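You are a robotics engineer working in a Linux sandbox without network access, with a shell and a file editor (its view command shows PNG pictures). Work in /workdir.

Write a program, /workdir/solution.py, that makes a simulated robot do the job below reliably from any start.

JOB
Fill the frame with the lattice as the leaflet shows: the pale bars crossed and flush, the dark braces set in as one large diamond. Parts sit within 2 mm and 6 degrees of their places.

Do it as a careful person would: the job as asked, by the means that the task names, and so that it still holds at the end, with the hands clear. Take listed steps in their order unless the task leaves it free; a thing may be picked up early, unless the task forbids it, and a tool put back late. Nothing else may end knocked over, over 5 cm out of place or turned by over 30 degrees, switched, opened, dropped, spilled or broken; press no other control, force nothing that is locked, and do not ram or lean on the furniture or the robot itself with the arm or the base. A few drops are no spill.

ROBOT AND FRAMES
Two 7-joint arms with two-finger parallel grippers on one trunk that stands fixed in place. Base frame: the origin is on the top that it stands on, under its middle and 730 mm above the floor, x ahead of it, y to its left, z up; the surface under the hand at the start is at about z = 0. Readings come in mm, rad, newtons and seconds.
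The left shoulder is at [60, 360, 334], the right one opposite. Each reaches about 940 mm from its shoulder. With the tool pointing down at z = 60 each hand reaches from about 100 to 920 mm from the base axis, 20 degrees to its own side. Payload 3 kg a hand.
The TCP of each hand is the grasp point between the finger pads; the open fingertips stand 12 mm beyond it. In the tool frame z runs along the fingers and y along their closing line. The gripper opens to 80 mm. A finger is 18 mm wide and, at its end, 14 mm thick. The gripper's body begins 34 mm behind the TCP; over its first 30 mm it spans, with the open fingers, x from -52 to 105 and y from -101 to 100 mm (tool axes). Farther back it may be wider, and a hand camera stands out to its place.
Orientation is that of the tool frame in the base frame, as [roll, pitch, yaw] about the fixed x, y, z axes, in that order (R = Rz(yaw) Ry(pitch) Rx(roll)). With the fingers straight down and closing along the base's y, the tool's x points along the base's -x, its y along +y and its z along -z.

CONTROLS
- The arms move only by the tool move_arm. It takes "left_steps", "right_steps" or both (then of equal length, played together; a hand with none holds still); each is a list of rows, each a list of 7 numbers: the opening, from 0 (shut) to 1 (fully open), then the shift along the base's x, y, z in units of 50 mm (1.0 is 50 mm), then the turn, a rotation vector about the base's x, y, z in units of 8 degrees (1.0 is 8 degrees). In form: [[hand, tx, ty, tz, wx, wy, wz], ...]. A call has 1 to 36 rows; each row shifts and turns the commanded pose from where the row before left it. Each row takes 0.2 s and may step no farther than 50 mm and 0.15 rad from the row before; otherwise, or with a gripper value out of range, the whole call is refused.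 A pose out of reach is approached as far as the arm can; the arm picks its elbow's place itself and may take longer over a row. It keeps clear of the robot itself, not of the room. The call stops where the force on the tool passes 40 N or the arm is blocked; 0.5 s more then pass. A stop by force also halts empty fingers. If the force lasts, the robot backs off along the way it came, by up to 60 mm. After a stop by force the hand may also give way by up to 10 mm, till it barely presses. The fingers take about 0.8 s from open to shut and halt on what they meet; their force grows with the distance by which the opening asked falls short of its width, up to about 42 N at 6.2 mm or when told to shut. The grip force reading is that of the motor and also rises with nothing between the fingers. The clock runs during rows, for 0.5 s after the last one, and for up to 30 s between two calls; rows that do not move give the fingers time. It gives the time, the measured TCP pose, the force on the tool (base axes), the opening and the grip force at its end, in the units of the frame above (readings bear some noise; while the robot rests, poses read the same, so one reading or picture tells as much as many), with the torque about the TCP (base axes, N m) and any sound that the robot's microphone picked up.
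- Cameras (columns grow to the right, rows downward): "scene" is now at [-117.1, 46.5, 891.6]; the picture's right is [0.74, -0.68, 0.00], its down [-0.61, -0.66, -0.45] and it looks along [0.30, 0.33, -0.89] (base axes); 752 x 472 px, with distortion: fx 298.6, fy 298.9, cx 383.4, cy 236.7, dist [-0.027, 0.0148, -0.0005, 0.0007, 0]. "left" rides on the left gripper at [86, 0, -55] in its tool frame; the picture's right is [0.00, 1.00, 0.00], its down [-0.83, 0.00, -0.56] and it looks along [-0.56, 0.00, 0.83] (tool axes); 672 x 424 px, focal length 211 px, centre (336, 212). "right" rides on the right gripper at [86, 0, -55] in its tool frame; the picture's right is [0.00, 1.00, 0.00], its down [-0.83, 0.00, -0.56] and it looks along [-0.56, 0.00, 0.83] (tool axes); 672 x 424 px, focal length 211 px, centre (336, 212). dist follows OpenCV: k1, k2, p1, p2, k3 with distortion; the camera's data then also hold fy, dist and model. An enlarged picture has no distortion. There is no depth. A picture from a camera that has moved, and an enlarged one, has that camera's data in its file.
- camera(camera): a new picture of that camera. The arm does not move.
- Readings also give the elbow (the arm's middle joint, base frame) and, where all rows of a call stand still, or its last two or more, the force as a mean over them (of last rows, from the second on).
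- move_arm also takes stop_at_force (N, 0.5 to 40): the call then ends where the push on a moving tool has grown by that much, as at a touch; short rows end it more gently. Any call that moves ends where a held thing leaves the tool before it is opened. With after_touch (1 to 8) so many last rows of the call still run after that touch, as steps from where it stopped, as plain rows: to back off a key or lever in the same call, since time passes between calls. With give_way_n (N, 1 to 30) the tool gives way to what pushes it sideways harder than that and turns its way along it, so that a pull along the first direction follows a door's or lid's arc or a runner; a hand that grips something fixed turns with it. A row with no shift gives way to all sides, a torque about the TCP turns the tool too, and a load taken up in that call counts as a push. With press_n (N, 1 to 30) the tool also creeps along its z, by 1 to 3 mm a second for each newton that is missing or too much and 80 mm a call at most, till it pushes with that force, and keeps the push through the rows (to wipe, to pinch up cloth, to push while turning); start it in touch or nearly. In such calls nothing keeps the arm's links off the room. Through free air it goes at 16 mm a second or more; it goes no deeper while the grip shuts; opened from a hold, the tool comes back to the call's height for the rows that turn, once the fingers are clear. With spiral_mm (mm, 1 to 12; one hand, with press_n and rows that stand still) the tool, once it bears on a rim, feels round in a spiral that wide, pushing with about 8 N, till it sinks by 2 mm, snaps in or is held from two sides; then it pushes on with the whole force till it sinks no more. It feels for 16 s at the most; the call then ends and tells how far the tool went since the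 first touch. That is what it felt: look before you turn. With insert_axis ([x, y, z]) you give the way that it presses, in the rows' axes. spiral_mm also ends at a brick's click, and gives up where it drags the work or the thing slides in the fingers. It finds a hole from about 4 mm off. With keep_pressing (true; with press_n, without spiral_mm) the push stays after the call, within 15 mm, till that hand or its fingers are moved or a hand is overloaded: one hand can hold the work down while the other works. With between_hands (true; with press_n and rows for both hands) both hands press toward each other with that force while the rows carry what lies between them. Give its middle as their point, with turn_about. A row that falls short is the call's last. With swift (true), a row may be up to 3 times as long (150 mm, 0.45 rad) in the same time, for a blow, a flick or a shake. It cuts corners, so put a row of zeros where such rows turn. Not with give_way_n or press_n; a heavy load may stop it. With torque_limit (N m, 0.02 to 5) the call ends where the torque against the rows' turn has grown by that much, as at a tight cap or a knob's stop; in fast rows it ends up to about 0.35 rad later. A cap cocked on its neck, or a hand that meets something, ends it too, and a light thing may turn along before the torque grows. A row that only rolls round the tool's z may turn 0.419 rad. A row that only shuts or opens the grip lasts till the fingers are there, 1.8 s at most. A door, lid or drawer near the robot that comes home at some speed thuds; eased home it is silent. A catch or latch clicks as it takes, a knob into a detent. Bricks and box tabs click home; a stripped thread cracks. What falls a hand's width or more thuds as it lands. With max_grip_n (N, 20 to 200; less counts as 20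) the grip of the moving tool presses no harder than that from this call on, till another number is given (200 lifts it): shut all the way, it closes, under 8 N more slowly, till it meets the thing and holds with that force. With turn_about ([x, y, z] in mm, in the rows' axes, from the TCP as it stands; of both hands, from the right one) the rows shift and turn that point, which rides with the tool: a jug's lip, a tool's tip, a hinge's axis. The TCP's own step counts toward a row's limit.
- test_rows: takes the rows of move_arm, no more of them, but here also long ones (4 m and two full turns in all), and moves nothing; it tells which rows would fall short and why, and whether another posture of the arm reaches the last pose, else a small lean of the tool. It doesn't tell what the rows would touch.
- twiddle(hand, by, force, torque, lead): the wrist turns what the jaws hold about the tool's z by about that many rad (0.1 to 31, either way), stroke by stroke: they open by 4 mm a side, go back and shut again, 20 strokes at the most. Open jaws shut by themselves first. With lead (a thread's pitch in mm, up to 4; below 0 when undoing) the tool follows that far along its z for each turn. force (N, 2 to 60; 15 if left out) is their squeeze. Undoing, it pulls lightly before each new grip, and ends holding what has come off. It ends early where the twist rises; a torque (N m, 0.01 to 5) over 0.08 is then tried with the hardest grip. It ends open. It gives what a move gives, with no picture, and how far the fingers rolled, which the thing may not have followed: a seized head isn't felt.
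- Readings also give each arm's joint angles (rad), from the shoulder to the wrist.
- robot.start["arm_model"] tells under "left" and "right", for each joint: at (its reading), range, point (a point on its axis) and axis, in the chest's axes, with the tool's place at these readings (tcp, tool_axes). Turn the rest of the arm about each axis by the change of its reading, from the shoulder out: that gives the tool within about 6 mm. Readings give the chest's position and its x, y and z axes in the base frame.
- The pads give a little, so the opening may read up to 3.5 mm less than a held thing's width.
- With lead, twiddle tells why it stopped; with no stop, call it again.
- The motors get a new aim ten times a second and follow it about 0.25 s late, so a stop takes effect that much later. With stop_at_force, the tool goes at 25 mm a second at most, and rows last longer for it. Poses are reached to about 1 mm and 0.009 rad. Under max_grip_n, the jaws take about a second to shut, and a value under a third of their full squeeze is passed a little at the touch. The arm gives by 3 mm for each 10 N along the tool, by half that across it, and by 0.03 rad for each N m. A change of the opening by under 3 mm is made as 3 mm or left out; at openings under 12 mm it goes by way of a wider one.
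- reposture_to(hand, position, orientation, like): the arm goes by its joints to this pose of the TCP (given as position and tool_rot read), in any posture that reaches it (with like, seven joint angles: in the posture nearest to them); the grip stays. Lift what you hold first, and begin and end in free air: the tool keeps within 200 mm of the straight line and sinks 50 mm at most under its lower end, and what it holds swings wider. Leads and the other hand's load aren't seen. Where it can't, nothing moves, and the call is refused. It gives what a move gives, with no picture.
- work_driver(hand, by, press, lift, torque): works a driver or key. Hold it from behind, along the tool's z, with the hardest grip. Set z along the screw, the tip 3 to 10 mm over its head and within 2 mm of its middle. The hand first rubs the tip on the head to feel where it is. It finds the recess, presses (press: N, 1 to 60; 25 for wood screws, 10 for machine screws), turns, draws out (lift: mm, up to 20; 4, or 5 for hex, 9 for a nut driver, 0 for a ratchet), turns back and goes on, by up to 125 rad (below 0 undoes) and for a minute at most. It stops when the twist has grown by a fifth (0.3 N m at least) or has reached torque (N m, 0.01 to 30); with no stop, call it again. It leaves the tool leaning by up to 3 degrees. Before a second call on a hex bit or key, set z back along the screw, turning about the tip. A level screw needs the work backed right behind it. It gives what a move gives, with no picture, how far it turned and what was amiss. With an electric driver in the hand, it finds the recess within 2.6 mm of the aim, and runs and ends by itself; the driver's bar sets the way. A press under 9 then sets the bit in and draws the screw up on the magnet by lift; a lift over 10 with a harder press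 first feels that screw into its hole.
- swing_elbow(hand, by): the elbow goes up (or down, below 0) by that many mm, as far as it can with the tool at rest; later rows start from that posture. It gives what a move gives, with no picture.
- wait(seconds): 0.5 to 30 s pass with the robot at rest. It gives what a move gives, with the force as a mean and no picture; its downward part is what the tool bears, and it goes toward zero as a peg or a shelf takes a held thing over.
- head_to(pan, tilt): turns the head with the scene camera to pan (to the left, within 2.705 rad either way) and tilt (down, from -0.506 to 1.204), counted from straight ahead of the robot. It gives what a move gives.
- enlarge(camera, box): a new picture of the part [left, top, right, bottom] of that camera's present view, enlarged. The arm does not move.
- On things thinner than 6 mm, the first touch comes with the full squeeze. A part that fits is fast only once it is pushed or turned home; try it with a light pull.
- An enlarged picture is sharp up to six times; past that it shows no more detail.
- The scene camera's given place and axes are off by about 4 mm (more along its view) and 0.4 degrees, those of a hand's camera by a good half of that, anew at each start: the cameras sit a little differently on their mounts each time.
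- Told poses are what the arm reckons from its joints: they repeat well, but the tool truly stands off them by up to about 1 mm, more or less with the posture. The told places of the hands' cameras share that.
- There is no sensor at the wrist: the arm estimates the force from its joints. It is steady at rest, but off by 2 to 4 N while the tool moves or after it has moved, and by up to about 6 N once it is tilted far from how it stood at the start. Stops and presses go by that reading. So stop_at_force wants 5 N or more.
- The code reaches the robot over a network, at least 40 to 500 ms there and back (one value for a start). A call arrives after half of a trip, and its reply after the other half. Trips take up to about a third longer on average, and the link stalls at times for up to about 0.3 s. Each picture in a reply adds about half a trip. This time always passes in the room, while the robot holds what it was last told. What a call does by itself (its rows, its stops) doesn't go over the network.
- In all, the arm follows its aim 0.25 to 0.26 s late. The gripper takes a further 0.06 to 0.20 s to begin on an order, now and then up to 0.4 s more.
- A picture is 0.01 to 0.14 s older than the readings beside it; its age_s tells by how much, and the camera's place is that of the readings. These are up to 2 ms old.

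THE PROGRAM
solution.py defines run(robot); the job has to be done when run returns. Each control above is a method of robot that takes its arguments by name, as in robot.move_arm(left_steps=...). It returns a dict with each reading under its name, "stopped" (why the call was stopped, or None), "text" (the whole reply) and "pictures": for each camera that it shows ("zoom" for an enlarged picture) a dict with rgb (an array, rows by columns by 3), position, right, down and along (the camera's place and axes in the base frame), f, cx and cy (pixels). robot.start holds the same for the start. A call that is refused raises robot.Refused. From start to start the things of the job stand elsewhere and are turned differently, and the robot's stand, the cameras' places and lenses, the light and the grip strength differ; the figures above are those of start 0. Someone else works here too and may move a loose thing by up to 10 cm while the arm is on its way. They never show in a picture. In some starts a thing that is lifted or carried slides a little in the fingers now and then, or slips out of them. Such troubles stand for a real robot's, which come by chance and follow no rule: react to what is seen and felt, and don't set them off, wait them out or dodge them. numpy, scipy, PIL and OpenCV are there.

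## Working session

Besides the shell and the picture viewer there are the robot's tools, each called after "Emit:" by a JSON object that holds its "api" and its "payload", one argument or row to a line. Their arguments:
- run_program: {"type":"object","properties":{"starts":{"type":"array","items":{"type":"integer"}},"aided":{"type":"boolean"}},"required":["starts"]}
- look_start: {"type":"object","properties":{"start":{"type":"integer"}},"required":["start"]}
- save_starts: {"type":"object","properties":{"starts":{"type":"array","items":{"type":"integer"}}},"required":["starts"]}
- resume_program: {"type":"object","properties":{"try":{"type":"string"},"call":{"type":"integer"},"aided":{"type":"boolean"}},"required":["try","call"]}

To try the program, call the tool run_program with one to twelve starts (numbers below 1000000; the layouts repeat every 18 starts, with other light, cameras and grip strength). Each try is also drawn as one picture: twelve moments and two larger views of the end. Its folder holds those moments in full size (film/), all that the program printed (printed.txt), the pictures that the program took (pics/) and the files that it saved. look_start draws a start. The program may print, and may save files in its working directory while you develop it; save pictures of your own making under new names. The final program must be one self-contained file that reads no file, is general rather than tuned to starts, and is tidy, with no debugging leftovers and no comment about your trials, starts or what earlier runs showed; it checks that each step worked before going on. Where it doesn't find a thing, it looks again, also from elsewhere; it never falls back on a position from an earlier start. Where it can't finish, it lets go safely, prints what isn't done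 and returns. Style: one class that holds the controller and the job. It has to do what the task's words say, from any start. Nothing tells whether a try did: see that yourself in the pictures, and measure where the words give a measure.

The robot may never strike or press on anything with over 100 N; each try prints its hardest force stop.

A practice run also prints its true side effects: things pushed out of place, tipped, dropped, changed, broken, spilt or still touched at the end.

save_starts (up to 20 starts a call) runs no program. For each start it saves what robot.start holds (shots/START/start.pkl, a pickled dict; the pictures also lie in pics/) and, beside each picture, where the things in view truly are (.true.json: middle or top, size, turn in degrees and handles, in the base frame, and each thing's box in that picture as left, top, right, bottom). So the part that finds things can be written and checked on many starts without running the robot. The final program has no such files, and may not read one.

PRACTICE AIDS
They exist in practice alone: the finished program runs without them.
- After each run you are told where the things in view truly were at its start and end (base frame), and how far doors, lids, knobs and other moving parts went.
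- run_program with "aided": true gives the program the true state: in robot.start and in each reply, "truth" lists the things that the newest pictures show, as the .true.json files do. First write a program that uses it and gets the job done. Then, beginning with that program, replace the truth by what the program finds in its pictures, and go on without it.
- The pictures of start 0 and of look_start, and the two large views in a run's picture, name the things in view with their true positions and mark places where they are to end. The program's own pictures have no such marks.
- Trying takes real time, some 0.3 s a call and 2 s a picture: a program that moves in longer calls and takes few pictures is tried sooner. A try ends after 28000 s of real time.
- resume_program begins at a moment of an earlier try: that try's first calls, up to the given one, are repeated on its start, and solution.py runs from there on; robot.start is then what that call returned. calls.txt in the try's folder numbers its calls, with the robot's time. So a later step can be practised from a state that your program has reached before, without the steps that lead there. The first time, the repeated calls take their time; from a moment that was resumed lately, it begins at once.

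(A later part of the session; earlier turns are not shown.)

```bash
cd /workdir; ls; ls src dev; cat dev/build.sh; wc -l src/*; grep -n "note" src/* | head -80
```

```text
__pycache__
dev
main.py
pics
runs
shots
solution.py
src
start0
dev:
base.py
bed.sh
build.sh
e1.py
e2.py
e3.py
e4.py
e5.py
e6.py
e7.py
e8.py
ed.py
h_coax.py
h_collect.py
h_dead.py
h_drop.py
h_end.py
h_frame.py
h_log.py
h_reach.py
h_rub.py
h_survey.py
ho.py
kin.py
last.sh
layouts.py
lg.sh
lib.py
main_025.py
main_039.py
main_047.py
main_053.py
mont.py
odd.sh
sol_027.py
src_047
t_check.py
t_grips.py
t_look.py
t_margin.py
t_meas.py
t_mix.py
t_plan.py
t_push.py
t_raised.py
t_reach.py
t_route.py
t_spot.py
t_survey.py
t_trunk.py
v.py
v_end.py
v_meas.py
v_measure.py
x_head.py

src:
00_head.py
10_kin.py
20_motion.py
30_view.py
40_fit.py
45_parts.py
50_map.py
55_survey.py
60_plan.py
70_skills.py
80_job.py
99_tail.py
#!/bin/bash
cd /workdir; cat src/[0-9]*.py > main.py
if [ -n "$1" ]; then cat main.py dev/$1.py > solution.py; else cp main.py solution.py; fi
python3 -m py_compile solution.py && wc -l solution.py
  150 src/00_head.py
   72 src/10_kin.py
  141 src/20_motion.py
   54 src/30_view.py
  101 src/40_fit.py
  253 src/45_parts.py
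   98 src/50_map.py
  100 src/55_survey.py
  246 src/60_plan.py
  360 src/70_skills.py
   96 src/80_job.py
    4 src/99_tail.py
 1675 total
src/20_motion.py:48:            self.note("lost", self.state[hand + "_finger_gap"], held.width, self.tool(hand)[:3, 3])
src/45_parts.py:219:            self.note(kind, fullness, unscrew(guess), pose, share)
src/45_parts.py:251:    def note(self, *values):
src/55_survey.py:83:        self.note("frame", off)
src/55_survey.py:92:            self.note("check", place.kind, np.fmin.reduce(misfits) > 0.12, misfits)
src/70_skills.py:26:        self.note("look", part.kind, off, share)
src/70_skills.py:140:        self.note("rub", touch[2, 3] - start[2, 3], self.tool(hand)[:3, 3] - way[-1][:3, 3], self.state[hand + "_force"])
src/70_skills.py:164:        self.note("shove", start[:3, 3], move[:3, 3], self.tool(hand)[:3, 3] - (move @ start)[:3, 3])
src/70_skills.py:210:            self.note("measure", frame is not None and unscrew(inverse(self.frame) @ frame), unscrew(inverse(view.tool @ held.seat) @ pose), within - beyond, share)
src/70_skills.py:241:        self.note("level", -deeper, self.state[hand + "_force"], self.firmness)
src/70_skills.py:269:        self.note("insert", early, unscrew(inverse(poses[-1]) @ self.tool(hand)), self.state[hand + "_force"], proud)
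src/70_skills.py:320:                self.note("press", heights[0] - heights[1], heights[1] - pair[1][2, 3], hand, cost, pair[0][:2, 3], pair[1][:2, 3])
src/80_job.py:25:            self.note("plan", plan and (plan.hand, plan.part.kind, unscrew(plan.part.pose), plan.row, plan.cost))
```

```bash
cd /workdir; cat dev/lg.sh dev/odd.sh; dev/lg.sh 054 247 | grep -n -B6 -A6 "passed its" | cut -c1-260 | head -80
```

```text
#!/bin/bash
# compact log: dev/lg.sh run start
grep -v -e "truth-held" -e " check " -e "changed" runs/$1_start$2/log.txt | sed -e 's/-0\.0\b/0/g; s/ 0\.0\b/ 0/g; s/stopped in row//; s/the force on the tool//' | cut -c1-220
#!/bin/bash
# odd lines of a run: dev/odd.sh run starts...
r=$1; shift
for s in "$@"; do echo == $s; dev/lg.sh $r $s | awk '/Looking|Trace|Error|REFUSED|lost|survey|hand_over|set_down|passed|blocked|None/ || ($3=="insert" && $4>1.2) || ($3=="press" && ($4>0.9||$4<-0.9)) || ($3=="look" && $NF<0.7) || ($3=="measure" && $NF<0.75) || ($3=="level" && ($4>2||$4<-2))' | cut -c1-${W:-125} | head -${N:-40}; done
```

```bash
cd /workdir; ls runs | tail -14; dev/lg.sh 054 247 | tail -60 | cut -c1-200; dev/odd.sh 054 235 247 216 218 219 220 221 222 223 224 225 226
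```

```text
053_start217
053_start229
054_start216
054_start218
054_start219
054_start220
054_start221
054_start222
054_start223
054_start224
054_start225
054_start226
054_start235
054_start247
 672 #33 plan (left brace [308.1 211.7 19.0 0 0 163.8] 728 2.56)
 676 #34 look brace [-1.0 -0.4 0 0 0 0.2] 0.99
 687 #34 level -0.21 (-3.20 1.10 2.40) 16.00
 688 #35 measure [1.2 0.4 0.2 -0.1 0.1 -0.1] [0.5 -0.2 0 0.1 0 0] 0.48 1.00
 692 #35 insert -0.74 [-0.3 0.3 0.7 -0.2 -0.2 -0.1] (-1.80 1.10 1.40) 9.04
 712 #35 press 0.20 -0.29 left 5.04 [311.1 420.2] [311.1 448.8]
 712 #35 plan (right brace [149.9 11.0 19.0 0 0 33.0] 168 2.89)
 724 #36 look brace [0.9 -0.1 0 0 0 1.0] 0.94
 738 #36 level -0.30 (0.20 -0.30 1.20) 16.00
 740 #37 measure [1.1 0.2 -0.2 -0.2 0.1 0] [0.2 -0.1 0 0 0 0] 0.82 0.86
 744 #37 insert -0.02 [0 -0.2 0 0.1 0 -0.2] (0.70 -0.10 -1.40) 9.14
 767 #37 press 0.00 -0.40 right 7.73 [223.4 372.6] [223.6 251.4]
 767 #37 plan (right brace [165.5 78.3 19.0 0 0 148.1] 224 3.30)
 771 #38 look brace [-0.2 -0.3 0 0 0 0.2] 0.91
 785 #38 level -0.10 (0.40 -1.50 1.00) 16.00
 786 #39 measure [1.3 0.3 0 0 0.1 0] [-0.1 0.1 0 0 0 -0.1] 0.78 1.00
 790 #39 insert 0.19 [0.4 -0.1 -0.1 -0.2 0 0.2] (1.90 -0.90 1.50) 8.77
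 814 #39 press -0.10 -0.19 right 7.94 [272.0 423.1] [271.9 451.7]
 814 #39 plan (left brace [445.1 175.3 19.0 0 0 22.6] 448 1.72)
 830 #40 look brace [1.1 0.3 0 0 0 0.1] 0.97
 841 #40 level -0.00 (0.20 1.40 1.40) 16.00
 842 #41 measure [1.4 1.5 0 0 0.2 -0.3] [-0.5 0 0 0.1 0 -0.1] 0.55 1.00
 847 #41 insert -0.53 [0.3 0 0.7 0.1 -0.1 0] (0.90 -0.70 1.10) 9.07
 867 #41 press -0.30 0.02 left 3.37 [357.4 321.7] [386.1 321.8]
 867 #41 plan (right brace [184.8 115.4 19.0 0 0 175.8] 0 2.01)
 880 #42 look brace [0.0 0.1 0 0 0 0.5] 0.93
 892 #42 level -0.10 (-0.40 -0.70 -0.40) 16.00
 893 #43 measure [0.6 0 0.4 0.1 0 -0.2] [-0.6 0.6 0 0 0 -0.2] 0.83 1.00
 897 #43 insert -0.11 [0.4 -0.3 0.1 0.4 0 0] (1.10 -0.90 -0.30) 8.46
 919 #43 press 0.10 -0.30 right 3.63 [269.8 280.1] [269.8 251.5]
 919 #43 plan (right brace [428.6 66.5 19.0 0 0 135.6] 0 2.36)
 922 #44 look brace [-0.1 0.1 0 0 0 -0.1] 0.92
 935 #44 level -0.20 (-0.70 -1.30 0.70) 16.00
 936 #45 measure [0.5 -0.7 0.1 0 -0.1 0] [-1.3 -0.1 0 -0.1 0 0] 0.84 1.00
 940 #45 insert -0.05 [0.2 0.3 0.1 -0.1 0.1 0.1] (0.50 -1.10 0.40) 8.10
 961 #45 press 0.10 -0.30 right 3.84 [316.0 280.2] [316.1 251.6]
 961 #45 plan None
1001 #45 shove [483.5 415.8 15.5] [0.4 -230.0 0] [-0.6 0.4 0.4]
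1005 #45    stop left None [16.6 -6.0 -210.3] (-0.40 -0.10 0.20)
1006 #45    stop left None [15.2 -5.8 -208.8] (-0.20 -0.90 0.30)
1008 #45 REFUSED left [289.1 706.1 205.0 -117.0 -117.0 -19.6]
1012 #45    stop left None [133.9 -18.5 472.6] (1.60 -0.50 0.20)
1055 #55 frame [0.4 0.3 0.3 -0.2 -0.1 -0.2]
1055 #55 survey (0 1) [292.8 349.6 0 0 0 0.1]
1055 #55 plan (left brace [481.1 143.9 2.5 78.2 53.0 53.0] 218 73.79)
1068 #56 look brace [0.8 0 0.1 0 0.1 0] 0.94
1074 #56 hand_over left left
1084 #56 set_down left [418.1 199.8 13.5]
1084 #56 plan (left brace [418.1 199.8 13.5 87.8 -23.5 -23.5] 638 47.18)
1089 #57 look brace [0.5 0 -1.0 0 0.4 0] 0.98
1118 #57 hand_over left right
1139 #57 set_down right [318.4 -0.4 19.0]
1139 #57 plan (right brace [318.4 -0.4 19.0 0 0 180.0] 112 2.28)
1145 #58 look brace [-0.4 0.3 0 0 0 0] 0.96
1158 #58 level -0.30 (-0.50 -1.70 2.40) 16.00
1159 #59 measure [0.0 -0.4 -0.1 0.3 0.1 0.1] [-1.3 0.8 0 0 0 -0.2] 1.04 0.89
1163 #59 insert -0.62 [-0.3 -0.2 0.7 0.1 0 0.1] (0.50 -1.80 -0.30) 8.72
1187 #59 press 0.00 -0.20 right 5.32 [223.5 326.3] [223.6 251.4]
1204 #61 frame [0.2 0.5 0.3 -0.1 -0.2 -0.2]
Done.
== 235
  88 #17 survey (6 8) [292.8 349.6 0 0 0 0]
 132 #18 lost 0.00 5.00 [350.2 378.0 61.7]
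Looking again: the left hand does not hold its bar.
 173 #28 survey (6 8) [292.8 349.6 0 0 0 0]
 207 #29 look bar [-1.7 0.6 0 0 0 0.1] 0.67
 374 #33 set_down left [167.6 74.6 19.0]
 486 #37 measure [0.7 1.3 0.3 0.1 0.2 0.1] [-2.1 0 0 0 0 0] 0.72 0.39
 554 #39 measure [1.0 1.0 0.2 0.2 0.2 0] [-0.8 -0.1 0 0 0 -0.1] 0.70 0.47
 625 #41 measure [1.6 1.2 -0.3 0.1 0 0.1] [-1.4 -0.1 0 0 0 -0.1] 0.75 0.48
 852 #49 REFUSED right [273.2 422.4 68.2 -158.3 -65.5 -25.1]
1017 #54 set_down left [417.7 224.5 19.0]
1071 #57 hand_over left left
1079 #57    stop left row 4 (left hand): F passed its li [-0.4 -0.2 3.1] (-1.80 -0.40 4.20)
1082 #57 set_down left [417.9 499.5 13.5]
1115 #58 hand_over left right
1139 #58 set_down right [342.6 -0.5 19.0]
1186 #60    stop right row 7 (right hand): F passed its l [-0.5 -0.4 11.0] (0.50 -1.40 -1.30)
== 247
  85 #17 survey (6 8) [292.8 349.6 0 0 0 0.1]
 204 #20 set_down left [293.4 -0.4 19.0]
 324 #23 hand_over left right
 340 #23 set_down right [318.4 -25.4 19.0]
 444 #27 measure [1.2 -0.5 0.2 -0.1 0.1 -0.3] [-0.2 -0.4 0 0 0 -0.4] 0.77 0.40
 512 #29 measure [1.2 -0.4 0.1 0 0.1 -0.3] [-0.3 -0.3 0 0 0 -0.3] 0.76 0.45
 581 #31 measure [1.0 -0.3 0.5 0.1 0 -0.3] [-0.6 -0.2 0.1 0 0 -0.2] 0.80 0.53
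 961 #45 plan None
1005 #45    stop left None [16.6 -6.0 -210.3] (-0.40 -0.10 0.20)
1006 #45    stop left None [15.2 -5.8 -208.8] (-0.20 -0.90 0.30)
1008 #45 REFUSED left [289.1 706.1 205.0 -117.0 -117.0 -19.6]
1012 #45    stop left None [133.9 -18.5 472.6] (1.60 -0.50 0.20)
1055 #55 survey (0 1) [292.8 349.6 0 0 0 0.1]
1074 #56 hand_over left left
1084 #56 set_down left [418.1 199.8 13.5]
1118 #57 hand_over left right
1139 #57 set_down right [318.4 -0.4 19.0]
== 216
  88 #17 survey (6 8) [342.3 401.1 0 0 0 0.2]
 259 #23 insert 1.29 [0.2 0.4 -1.5 -0.1 -0.2 -0.1] (-1.10 4.40 5.80) 0.00
 319 #25 measure [1.0 -1.7 0.1 0 0.2 -0.1] [-0.4 -0.1 0 0 0 -0.1] 0.76 0.63
 555 #32 level 2.19 (-0.80 0.60 1.40) 16.00
 845 #44 lost 0.00 16.00 [521.8 150.2 60.4]
Looking again: the left hand does not hold its brace.
 882 #54 survey (0 1) [342.3 401.1 0 0 0 0.2]
 882 #54 plan None
 943 #64 survey (0 1) [342.3 401.1 0 0 0 0.2]
 943 #64 plan None
1009 #74 survey (0 1) [342.3 401.1 0 0 0 0.2]
1046 #75 hand_over left right
1063 #75 set_down right [368.4 -23.8 8.0]
== 218
  88 #17 survey (6 8) [342.8 0.1 0 0 0 -0.1]
 208 #20 set_down right [167.8 75.3 8.0]
 276 #22 plan None
 371 #32 survey (4 8) [342.8 0.1 0 0 0 -0.1]
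 405 #33 lost 0.00 16.00 [156.8 229.0 166.6]
Looking again: the right hand does not hold its bar.
 474 #43 survey (4 8) [342.8 0.1 0 0 0 -0.1]
 509 #44    stop right None [-172.6 271.6 -150.9] (0.30 -0.80 0.50)
 535 #44 hand_over right left
 552 #44 set_down left [342.9 150.1 19.0]
 958 #57 level 2.20 (0.00 -0.10 0.80) 16.00
1224 #67 set_down right [442.6 -150.0 19.0]
== 219
  86 #17 survey (6 8) [343.0 -0.3 0 0 0 0]
 129 #18 look bar [-24.0 0.2 0 0 0 -0.3] 0.55
 144 #18 level -7.09 (-1.10 1.50 2.90) 16.00
Looking again: a bar has slid in the fingers, or the top of the frame is not there.
 155 #18 set_down right [168.0 49.7 8.0]
 185 #26 survey (6 8) [343.0 -0.3 0 0 0 0]
 947 #50 set_down right [468.0 -125.3 19.0]
1022 #53 set_down left [468.0 124.7 19.0]
1080 #56 hand_over left left
1089 #56 set_down left [393.0 -250.3 13.5]
1132 #57 hand_over right left
1154 #57 set_down left [393.0 -150.3 19.0]
== 220
  88 #17 survey (6 8) [342.8 -100.4 0 0 0 0.1]
 288 #23 insert 1.88 [0.1 0.2 -1.9 -0.4 0.3 -0.1] (0.30 4.00 9.10) 0.00
 366 #26 insert 1.58 [0.4 -0.6 -1.6 -0.1 0.3 0.2] (0.10 1.20 5.20) 0.00
 712 #37 lost 0.00 5.00 [310.6 -199.3 78.0]
Looking again: the left hand does not hold its brace.
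 757 #47 survey (0 5) [342.8 -100.4 0 0 0 0.1]
 786 #48 level -3.70 (-0.80 -0.20 -0.90) 16.00
 932 #54 set_down right [468.2 -325.1 19.0]
 996 #57 set_down right [393.2 -375.3 19.0]
== 221
  90 #17 survey (6 8) [342.2 -100.2 0 0 0 -0.1]
 191 #20 lost 0.00 5.00 [333.5 148.8 70.3]
Looking again: the right hand does not hold its bar.
 231 #30 survey (5 8) [342.2 -100.2 0 0 0 -0.1]
 336 #33 level 4.92 (-1.10 0.40 -0.40) 16.00
 748 #46 set_down right [467.4 24.6 19.0]
 823 #49 set_down right [391.5 -525.2 8.0]
 899 #52 set_down left [167.2 -99.9 8.0]
 977 #55 set_down right [467.0 -225.4 19.0]
1043 #58 set_down right [391.6 -475.2 19.0]
1099 #61 hand_over right right
1110 #61 set_down right [466.6 -450.4 13.5]
1142 #62 hand_over right left
1160 #62 set_down left [442.7 174.7 19.0]
== 222
  85 #17 survey (6 8) [343.7 -100.2 0 0 0 -0.2]
 336 #24 level 6.73 (0.00 0.30 0.40) 16.00
 851 #44    stop left row 10 (left hand): F passed its l [0.3 -0.7 11.0] (0.70 1.00 0.30)
 869 #46 measure [-0.6 1.3 0 -0.1 0.1 -0.3] [0.0 0.4 0 0 0 0.1] 0.62 0.53
== 223
 106 #17 survey (6 8) [342.4 199.5 0 0 0 -0.2]
 298 #22 hand_over left left
 311 #22 set_down left [243.5 624.8 2.5]
 345 #23 hand_over left right
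 367 #23 set_down right [366.4 -150.6 19.0]
 632 #31 measure [1.0 0.3 0.5 -0.1 0.3 0.4] [0.0 -0.1 0 -0.1 0 0.1] 0.88 0.65
1043 #44 set_down left [467.0 74.2 19.0]
1132 #47 hand_over left right
1148 #47 set_down right [391.7 -50.6 19.0]
== 224
  83 #17 survey (6 8) [342.9 0.9 0 0 0 0.2]
 868 #42 set_down left [168.2 -74.6 8.0]
 934 #45 hand_over right right
 945 #45 set_down right [468.3 -123.8 13.5]
 979 #46 hand_over right left
1002 #46 set_down left [393.4 -149.0 19.0]
== 225
  91 #17 survey (6 8) [342.8 250.8 0 0 0 0.2]
 251 #21 plan None
 324 #31 survey (4 8) [344.1 248.3 0 0 0 0.3]
 387 #32 hand_over left right
 402 #32 set_down right [320.5 -1.8 19.0]
 632 #40 measure [0.4 1.2 -0.2 0.1 0 0.3] [-0.4 -0.1 -0.1 0 0 -0.1] 0.90 0.49
1056 #55 set_down left [419.9 98.7 19.0]
== 226
 108 #17 survey (6 8) [342.8 99.7 0 0 0 -0.2]
 316 #22 set_down right [168.0 200.2 8.0]
 341 #24 insert 1.71 [-0.4 0 -1.7 -0.1 -0.3 -0.1] (0.10 -1.30 3.70) 0.00
 611 #31    stop left row 6 (left hand): F passed its li [0 0.3 11.1] (-0.30 0.10 2.00)
 888 #40 set_down right [467.0 -150.6 19.0]
 976 #43 set_down left [443.2 249.4 19.0]
1037 #46 hand_over left left
1047 #46 set_down left [167.3 -49.8 2.5]
1120 #49 hand_over right left
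1147 #49 set_down left [367.3 -50.4 19.0]
1233 #53 hand_over left left
1244 #53 set_down left [217.2 -99.9 13.5]
1291 #54 hand_over right left
1316 #54 set_down left [317.3 -50.2 19.0]
```

```bash
cd /workdir; cat src/00_head.py src/10_kin.py src/20_motion.py src/30_view.py
```

```text
"""Fill the lattice frame: three bars, three bars across them, then the diamond of eight braces.

Lengths are in mm and angles in degrees; a pose is a 4 x 4 matrix in the base frame.
A part's own axes are x along it, y through its thickness and z up when it stands on its edge.
"""
import contextlib
import itertools
import math
from types import SimpleNamespace

import cv2
import numpy as np
from scipy import ndimage
from scipy.spatial import ConvexHull
from scipy.spatial.transform import Rotation

HANDS = ("left", "right")

# The kit.
LENGTH = {"bar": 191.0, "brace": 57.0}
THICK, TALL, CHAMFER = 5.0, 16.0, 0.8
PITCH = 46.25
INNER, OUTER = 90.0, 106.0
BOARD_Z, RAIL_Z, FLOOR_Z, TOP_Z = 11.0, 16.0, 14.0, 30.0
RIM = np.array([(*spot, 0.0) for side in (-98.0, 98.0) for along in (np.arange(4) - 1.5) * PITCH
                for spot in ((side, along), (along, side))])  # spots on the frame's rim, between its slots
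# The board and what is fixed on it, as seen from the frame's middle: x from, x to, y from, y to, top.
BOARD = (-143, 167, -390, 390, BOARD_Z)
FITTINGS = [(-107, 131, 191, 209, RAIL_Z), (-107, 131, 331, 349, RAIL_Z), (-95, 112, -214, -190, RAIL_Z),
            (-95, 112, -322, -298, RAIL_Z), (-119, 119, -69, 69, RAIL_Z), (-69, 69, -119, 119, RAIL_Z),
            (-140, -119, -69, 69, BOARD_Z)]
BENCH_HALF = 545.0  # farther to the side than this, the bench belongs to other kits
WALL, WALL_Z = 350.0, 900.0  # the window wall, as seen from the frame's middle
LEAFLET_SLOPE, LEAFLET_Z = 2.05, 270.0
# The robot's own posts: the radius of the foot, how near a hand may come to it, and the berth to give in passing.
ARM_POST, TRUNK_POST, POST_Z = (78, 104, 160), (55, 62, 100), 300.0
MAP_CORNER, MAP_SIZE = np.array([-100.0, -1100.0]), (1100, 2200)

# The hand.
FULL_GAP, TIP, PAD_HALF = 80.0, 12.0, 9.0
DOWN = np.diag([-1.0, 1.0, -1.0, 1.0])
CAMERA = np.array([[0.0, -0.8275, -0.5616, 86.0], [1.0, 0.0, 0.0, 0.0],
                   [0.0, -0.5616, 0.8275, -55.0], [0.0, 0.0, 0.0, 1.0]])
SAFE_Z, EASY_RADIUS, HOVER = 380.0, 430.0, 45.0
HELD_BACK = {"bar": (18, 45, -5), "brace": (6, 14, -2)}  # how far short of its place a held part is looked at
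SAG = 0.35  # the slope at which a carried part may come to hang
AHEAD, WIDE = [176, 0, 496, 262], [116, 0, 556, 278]  # parts of a hand camera's picture that the fingers leave free

FLUSH = 1.3  # by how much a part may feel higher or lower than the rim
RAISED = 1.8  # how much too high the frame is once it has ridden up on its cleats
PATIENCE = 24  # how many rounds in a row may bring no further part in

# What each further handling of a part costs in planning.
RELAY, HAND_OVER = 20.0, 25.0


def shift(x=0.0, y=0.0, z=0.0):
    pose = np.eye(4)
    pose[:3, 3] = x, y, z
    return pose


def screw(six):
    """The pose with this shift and rotation vector."""
    pose = shift(*six[:3])
    pose[:3, :3] = cv2.Rodrigues(np.radians(np.array(six[3:], float)))[0]
    return pose


def unscrew(pose):
    return np.r_[pose[:3, 3], Rotation.from_matrix(pose[:3, :3]).as_rotvec(degrees=True)]


def turn(x=0.0, y=0.0, z=0.0):
    return screw((0, 0, 0, x, y, z))


def carry(pose, points):
    """Points taken along by one pose or by each of several."""
    return points @ np.swapaxes(pose[..., :3, :3], -1, -2) + pose[..., None, :3, 3]


def grid(*axes):
    return np.array(list(itertools.product(*axes)), float)


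def wrap(angle, period=360.0):
    return (angle + period / 2) % period - period / 2


def heading(vector):
    return math.degrees(math.atan2(vector[1], vector[0]))


def levelled(pose):
    """A pose's place and heading in the plane of the table."""
    return shift(*pose[:2, 3]) @ turn(z=heading(pose[:2, 0]))


def apart(poses, pose):
    """How much each of these poses differs from one, with 10 degrees counting about as much as 17 mm."""
    return length((poses - pose)[:, :3] * [70, 70, 70, 1], axis=(1, 2))


inverse = np.linalg.inv
length = np.linalg.norm


class Surprise(Exception):
    """A step did not work out, so the bench has to be looked over anew."""


class LatticeJob:
    """The controller of both arms, and the job."""

    def __init__(self, robot):
        self.robot = robot
        self.state = dict(robot.start)
        self.arms = {hand: self.arm_model(hand) for hand in HANDS}
        self.posts = [(arm.base, *ARM_POST) for arm in self.arms.values()] + [(np.zeros(2), *TRUNK_POST)]
        self.aim = {hand: self.tool(hand) for hand in HANDS}
        self.readings = {hand: 1 for hand in HANDS}
        self.gap = {hand: FULL_GAP for hand in HANDS}
        self.mount = {hand: np.eye(4) for hand in HANDS}
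        self.held = {hand: None for hand in HANDS}
        self.parked = {hand: False for hand in HANDS}
        self.tint, self.firmness = {}, 16.0
        self.finger_points, self.body_points = self.hand_shape()
        self.grips = {(kind, flat): self.grip_table(kind, flat) for kind in LENGTH for flat in (False, True)}
        self.refused, self.missed, self.unpassed, self.slid = [], [], [], []
        self.frame = self.overview = None
        self.places = self.leaflet()
        self.parts = []
        self.surveys, self.reseats, self.doubts = 0, 0, []
        self.leaflet_foot, self.foreign = np.array([BOARD[1] + 6]), None
        self.ground = self.solid = self.tight = self.wide = np.zeros(MAP_SIZE[::-1], np.float32)

    @staticmethod
    def leaflet():
        """The parts' places in the frame, numbered by the leaflet's steps."""
        def place(step, kind, x, y, yaw, flip=0):
            pose = shift(x * PITCH, y * PITCH, FLOOR_Z + TALL / 2) @ turn(z=yaw) @ turn(x=flip)
            return SimpleNamespace(step=step, kind=kind, pose=pose, done=False, doubted=False, tries=0, pressed=0)

        places = [place(2, "bar", k, 0, 90) for k in (0, 1, -1)] + [place(3, "bar", 0, k, 0, 180) for k in (0, 1, -1)]
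        for step, side in ((4, 1), (5, -1)):
            places += [place(step, "brace", x, y * side, -math.copysign(45, x * side))
                       for x, y in ((1.5, 0.5), (0.5, 1.5), (-0.5, 1.5), (-1.5, 0.5))]
        return places

    # ---------------------------------------------------------------- kinematics

    def arm_model(self, hand):
        model = self.robot.start["arm_model"][hand]
        chest = np.array(self.state["chest position"], float)
        axes = np.array(model["axis"], float)
        axes /= length(axes, axis=1, keepdims=True)
        tool = shift(*(chest + model["tcp"]))
        tool[:3, :3] = Rotation.from_matrix(np.array(model["tool_axes"]).T).as_matrix()
        low, high = np.array(model["range"], float).T
        low[3] = max(low[3], 0.62)  # the elbow stays bent
        arm = SimpleNamespace(at=np.array(model["at"], float), low=low, high=high, axes=axes, tool=tool,
                              points=chest + np.array(model["point"], float),
                              cross=np.array([np.cross(np.eye(3), axis) for axis in axes]))
        arm.base = arm.points[0, :2]
        arm.ready = np.array([0.0, 0.3, 0.0, 2.1, 0.0, 0.74, (low[6] + high[6]) / 2])
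        arm.rest = np.array([0.0, -0.8, 0.0, 1.6, 0.0, 1.4, arm.ready[6]])
        arm.mid_twist = heading(-self.forward(arm, arm.ready[None])[0][0, :3, 0])
        return arm

    @staticmethod
    def forward(arm, joints):
        """Tool poses, with the joints' points and axes, for rows of joint angles."""
        chain = np.tile(np.eye(4), (len(joints), 1, 1))
        points, axes = np.empty((2, len(joints), 7, 3))
        for i, cross in enumerate(arm.cross):
            points[:, i] = chain[:, :3, :3] @ arm.points[i] + chain[:, :3, 3]
            axes[:, i] = chain[:, :3, :3] @ arm.axes[i]
            angle = (joints[:, i] - arm.at[i])[:, None, None]
            chain[:, :3, :3] = chain[:, :3, :3] @ (np.eye(3) + np.sin(angle) * cross + (1 - np.cos(angle)) * (cross @ cross))
            chain[:, :3, 3] = points[:, i] - chain[:, :3, :3] @ arm.points[i]
        return chain @ arm.tool, points, axes

    def posture(self, hand, poses):
        """Elbow-up joint angles for tool poses, and their strain: infinite where a pose is out of reach."""
        arm, poses = self.arms[hand], np.reshape(poses, (-1, 4, 4))
        polar = self.to_polar(hand, poses)
        joints = np.tile(arm.ready, (len(poses), 1))
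        joints[:, 0] = np.radians(polar[:, 0]) * np.sign(arm.axes[0, 2])
        joints[:, 6] -= np.radians(polar[:, 3]) * np.sign(arm.axes[6] @ arm.tool[:3, 2])
        ease = np.array([1.0, 1.0, 0.05, 1.0, 1.0, 1.0, 1.0])
        for _ in range(16):
            joints = np.clip(joints, arm.low + 0.06, arm.high - 0.06)
            tool, points, axes = self.forward(arm, joints)
            spin = Rotation.from_matrix(poses[:, :3, :3] @ tool[:, :3, :3].transpose(0, 2, 1)).as_rotvec()
            error = np.c_[(poses[:, :3, 3] - tool[:, :3, 3]) / 300, spin]
            slope = np.concatenate([np.cross(axes, tool[:, None, :3, 3] - points) / 300, axes], axis=2)
            eased = slope * ease[:, None]
            step = (eased @ np.linalg.solve(slope.transpose(0, 2, 1) @ eased + 2e-3 * np.eye(6), error[..., None]))[..., 0]
            joints = joints + step * np.minimum(1.0, 0.5 / (np.abs(step).max(axis=1, keepdims=True) + 1e-9))
        margin = np.minimum(joints - arm.low, arm.high - joints)
        strain = np.exp(-margin / 0.15).sum(axis=1) + 0.2 * joints[:, 2] ** 2 + 0.1 * joints[:, 4] ** 2
        flipping = (np.abs(joints[:, 4]) > 1.6) & (np.abs(joints[:, 5]) < 0.25)  # the wrist, when nearly straight
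        good = (length(error, axis=1) < 1e-3) & (np.abs(joints[:, 2]) < 0.7) & ~flipping
        return joints, np.where(good, strain, np.inf)

    def to_polar(self, hand, poses):
        """Poses as bearing, radius and height about the arm's base, twist from the wrist's middle, and lean."""
        arm = self.arms[hand]
        x, y = (poses[:, :2, 3] - arm.base).T
        bearing = np.degrees(np.arctan2(y, x))
        qx, qy, qz, qw = Rotation.from_matrix((poses @ DOWN)[:, :3, :3]).as_quat().T
        yaw = 2 * np.arctan2(qz, qw)
        lean = Rotation.from_rotvec(np.outer(-yaw, [0, 0, 1])) * Rotation.from_quat(np.c_[qx, qy, qz, qw])
        twist = wrap(np.degrees(yaw) - bearing - arm.mid_twist)
        return np.c_[bearing, np.hypot(x, y), poses[:, 2, 3], twist, lean.as_rotvec(degrees=True)[:, :2]]

    def from_polar(self, hand, bearing, radius, height, twist, lean_x=0.0, lean_y=0.0):
        arm = self.arms[hand]
        return (shift(*arm.base, height) @ turn(z=bearing) @ shift(radius) @ turn(z=twist + arm.mid_twist)
                @ turn(lean_x, lean_y) @ DOWN)

    # -------------------------------------------------------------------- motion

    def tool(self, hand):
        pose = shift(*self.state[hand + "_position"])
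        pose[:3, :3] = Rotation.from_euler("xyz", self.state[hand + "_tool_rot"]).as_matrix()
        return pose

    def rows(self, hand, poses, step=math.inf, swing=math.inf):
        """Rows that lead from the commanded pose through these poses, none longer than step and swing."""
        rows, last = [], self.aim[hand]
        for pose in poses:
            way, spin = pose[:3, 3] - last[:3, 3], unscrew(pose @ inverse(last))[3:]
            count = max(1, math.ceil(max(length(way) / step, length(spin) / swing)))
            rows += [[self.gap[hand] / FULL_GAP, *(way / count / 50).tolist(), *(spin / count / 8).tolist()]] * count
            last = pose
        return rows

    def move(self, hand, poses, step=48.0, **options):
        """Go through the poses; False where the arm was stopped or fell short.

        After a stop the commanded pose is known only roughly, so it is averaged from the readings that follow.
        """
        rows = self.rows(hand, poses, step, 8.4)
        self.parked[hand] = stopped = False
        for first in range(0, len(rows), 36):
            self.state.update(self.robot.move_arm(**{hand + "_steps": rows[first:first + 36]}, **options))
            stopped = self.state["stopped"] or "out of reach" in self.state["text"]
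            if stopped:
                break
        miss = unscrew(inverse(poses[-1]) @ self.tool(hand))
        arrived = not stopped and length(miss[:3]) < 8 and length(miss[3:]) < 4
        pressing = length(self.state[hand + "_force"]) > 6
        if stopped or not (arrived or pressing):
            self.aim[hand], self.readings[hand] = self.tool(hand), 0
        elif not pressing and not options:
            self.readings[hand] += 1
            self.aim[hand] = poses[-1] @ screw(miss / self.readings[hand])
        else:
            self.aim[hand] = poses[-1]
        self.check_hold(hand)
        return arrived

    def check_hold(self, hand):
        held = self.held[hand]
        if held and not -3.6 < self.state[hand + "_finger_gap"] - held.width < 2.5:
            self.held[hand] = None
            self.doubts.append(self.aim[hand][:2, 3])
            self.note("lost", self.state[hand + "_finger_gap"], held.width, self.tool(hand)[:3, 3])
            raise Surprise(f"the {hand} hand does not hold its {held.kind}")

    def objection(self, hand, way, then):
        """What the arm has against going through these poses from its present posture; empty if nothing."""
        picked = [way[i] for i in np.unique(np.linspace(0, len(way) - 1, 30).round().astype(int))] + list(then)
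        try:
            text = self.robot.test_rows(**{hand + "_steps": self.rows(hand, picked)})["text"]
        except self.robot.Refused as refusal:
            return str(refusal)
        return text if "fall short" in text else ""

    def set_gap(self, hand, gap, force=200):
        self.gap[hand] = gap
        self.state.update(self.robot.move_arm(**{hand + "_steps": [[gap / FULL_GAP] + [0.0] * 6] * 2}, max_grip_n=force))

    def reposture(self, hand, joints):
        """Go by the joints into this posture, high above the bench."""
        pose = self.forward(self.arms[hand], joints[None])[0][0]
        try:
            self.state.update(self.robot.reposture_to(
                hand=hand, position=pose[:3, 3].tolist(), like=joints.tolist(),
                orientation=Rotation.from_matrix(pose[:3, :3]).as_euler("xyz").tolist()))
        except self.robot.Refused:
            return False
        arrived = length(self.tool(hand)[:3, 3] - pose[:3, 3]) < 8
        self.aim[hand], self.readings[hand] = (pose, 1) if arrived else (self.tool(hand), 0)
        self.parked[hand] = False
        self.check_hold(hand)
        return arrived

    def easy_pose(self, hand, pose, bearing=None):
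        """The upright pose in the direction of this one, at an easy radius and at the height where nothing stands.

        A held part is kept out in front, where it has room to swing.
        """
        polar, limit = self.to_polar(hand, pose[None])[0], 50 if self.held[hand] else 180
        bearing = bearing or np.clip(polar[0], -limit, limit)
        return self.from_polar(hand, bearing, EASY_RADIUS, SAFE_Z, np.clip(polar[3], -140, 140))

    def rise(self, hand):
        """Take the hand up and to an easy radius, straight if it can't go the usual way."""
        easy = self.easy_pose(hand, self.aim[hand])
        if self.aim[hand][2, 3] < SAFE_Z + 200 and not self.move(hand, self.route(hand, self.aim[hand], easy)):
            self.move(hand, [easy], step=20.0)

    def park(self, hand):
        """Raise the arm tall over its own base, where it leaves the other one the most room."""
        if not self.parked[hand]:
            self.rise(hand)
            self.parked[hand] = self.reposture(hand, self.arms[hand].rest)

    def route(self, hand, start, goal):
        """Poses from start to goal round the arm's base: within reach, off the wall and the posts, and over all things."""
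        first, last = self.to_polar(hand, np.array([start, goal]))
        change = last - first
        way = length([math.radians(change[0]) * max(first[1], last[1]), change[1], change[2]])
        count = max(2, math.ceil(max(way / 44, length([change[0] + change[3], *change[4:]]) / 7.8)))
        polar, bulk = np.linspace(first, last, count + 1), self.bulk(hand)
        for _ in range(10):
            poses = np.array([self.from_polar(hand, *row) for row in polar])
            poses[:, 0, 3] = np.minimum(poses[:, 0, 3], max(start[0, 3], goal[0, 3], EASY_RADIUS))
            poses[1:-1] = self.stand_off(poses[1:-1], bulk)
            lifts = np.maximum(self.sunk(self.wide, poses, bulk) + 15, 0)
            poses[:, 2, 3] += ndimage.maximum_filter1d(lifts, 3, mode="nearest")
            awkward = (np.abs(polar[:, 1] - 500) > 120) & (self.posture(hand, poses)[1] == np.inf)
            if not awkward.any():
                break
            polar[:, 1] += 15 * np.sign(500 - polar[:, 1]) * awkward
        return [*poses, goal]

    def travel(self, hand, goal, then=(), alone=True):
        """Take the hand to a pose in free air, from which it can go on through the poses then.

        The other arm is parked first, unless both are at work. What the arm can't do is kept out of later plans.
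        """
        if alone:
            self.park(HANDS[hand == "left"])
        way, objection = [], "parked"
        if not self.parked[hand]:
            way = self.route(hand, self.aim[hand], goal)
            objection = self.objection(hand, way, then)
        if objection and "no clear posture" not in objection:
            self.rise(hand)
            easy = self.easy_pose(hand, goal, None if alone else math.copysign(20, self.arms[hand].base[1]))
            self.reposture(hand, self.posture(hand, easy)[0][0])
            way = self.route(hand, self.aim[hand], goal)
            objection = self.objection(hand, way, then)
        if objection or not self.move(hand, way):
            self.refused.append((hand, [goal, *then][-1]))
            if not objection:
                raise Surprise(f"the {hand} arm was held up on its way")
        return not objection

    # ------------------------------------------------------------------ pictures

    def photo(self, hand, box=None):
        """A picture of the hand's camera, or an enlarged one of this box."""
        reply = self.robot.camera(camera=hand) if box is None else self.robot.enlarge(camera=hand, box=box)
        return self.as_view(hand, reply["pictures"][hand if box is None else "zoom"], self.tool(hand))

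    @staticmethod
    def as_view(hand, picture, tool):
        told = shift(*picture["position"])
        told[:3, :3] = Rotation.from_matrix(np.c_[picture["right"], picture["down"], picture["along"]]).as_matrix()
        return SimpleNamespace(hand=hand, told=told, tool=tool, f=picture["f"], rgb=np.float32(picture["rgb"]) + 4,
                               centre=np.array([picture["cx"], picture["cy"]]) - 0.5, likeness={})

    def eye(self, view):
        return view.told @ self.mount[view.hand]

    def project(self, view, points):
        local = carry(inverse(self.eye(view)), points)
        return view.centre + view.f * local[..., :2] / np.maximum(local[..., 2:], 1.0)

    def sample(self, view, field, points):
        """A picture's values where it shows these points; nan beyond its edges."""
        at = np.float32(self.project(view, points))[None]
        return cv2.remap(field, at[..., 0], at[..., 1], cv2.INTER_LINEAR, borderValue=math.nan)[0]

    def homography(self, view, corner, scale=1.0):
        """The mapping into the view from a plan on the plane of the pose corner: columns along its x, rows along its y."""
        lens = np.array([[view.f, 0, view.centre[0]], [0, view.f, view.centre[1]], [0, 0, 1]])
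        return lens @ (inverse(self.eye(view)) @ corner)[:3, [0, 1, 3]] @ np.diag([scale, scale, 1])

    def plan_view(self, view, image, corner, size, scale=1.0):
        mapping = self.homography(view, corner, scale)
        return cv2.warpPerspective(image, mapping, size, flags=cv2.INTER_LINEAR | cv2.WARP_INVERSE_MAP)

    @staticmethod
    def greenness(rgb):
        red, green, blue = cv2.split(cv2.GaussianBlur(rgb, (0, 0), 1.0))
        return np.minimum(2 * green - red - blue, 4 * (green - blue) + 0.3 * green) / (red + green + blue)

    def spot_frame(self, view):
        """The frame's rough pose, from its green floor; None where the view shows no such square."""
        corner, scale = shift(0, -900, FLOOR_Z + 4), 2.0
        green = self.plan_view(view, self.greenness(view.rgb), corner, (450, 900), scale) > 0.06
        green = cv2.morphologyEx(np.uint8(green), cv2.MORPH_OPEN, np.ones((3, 3), np.uint8))
        green = cv2.morphologyEx(green, cv2.MORPH_CLOSE, np.ones((15, 15), np.uint8))
        squares = []
        for outline in cv2.findContours(green, cv2.RETR_EXTERNAL, cv2.CHAIN_APPROX_SIMPLE)[0]:
            middle, sides, angle = cv2.minAreaRect(outline)
            misfit = np.abs(np.array(sides) * scale - 2 * INNER + 6).max()
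            if misfit < 22 and cv2.contourArea(outline) > 0.85 * sides[0] * sides[1]:
                squares.append((misfit, shift(middle[0] * scale, middle[1] * scale - 900) @ turn(z=wrap(angle, 90))))
        return min(squares, key=lambda square: square[0])[1] if squares else None
```

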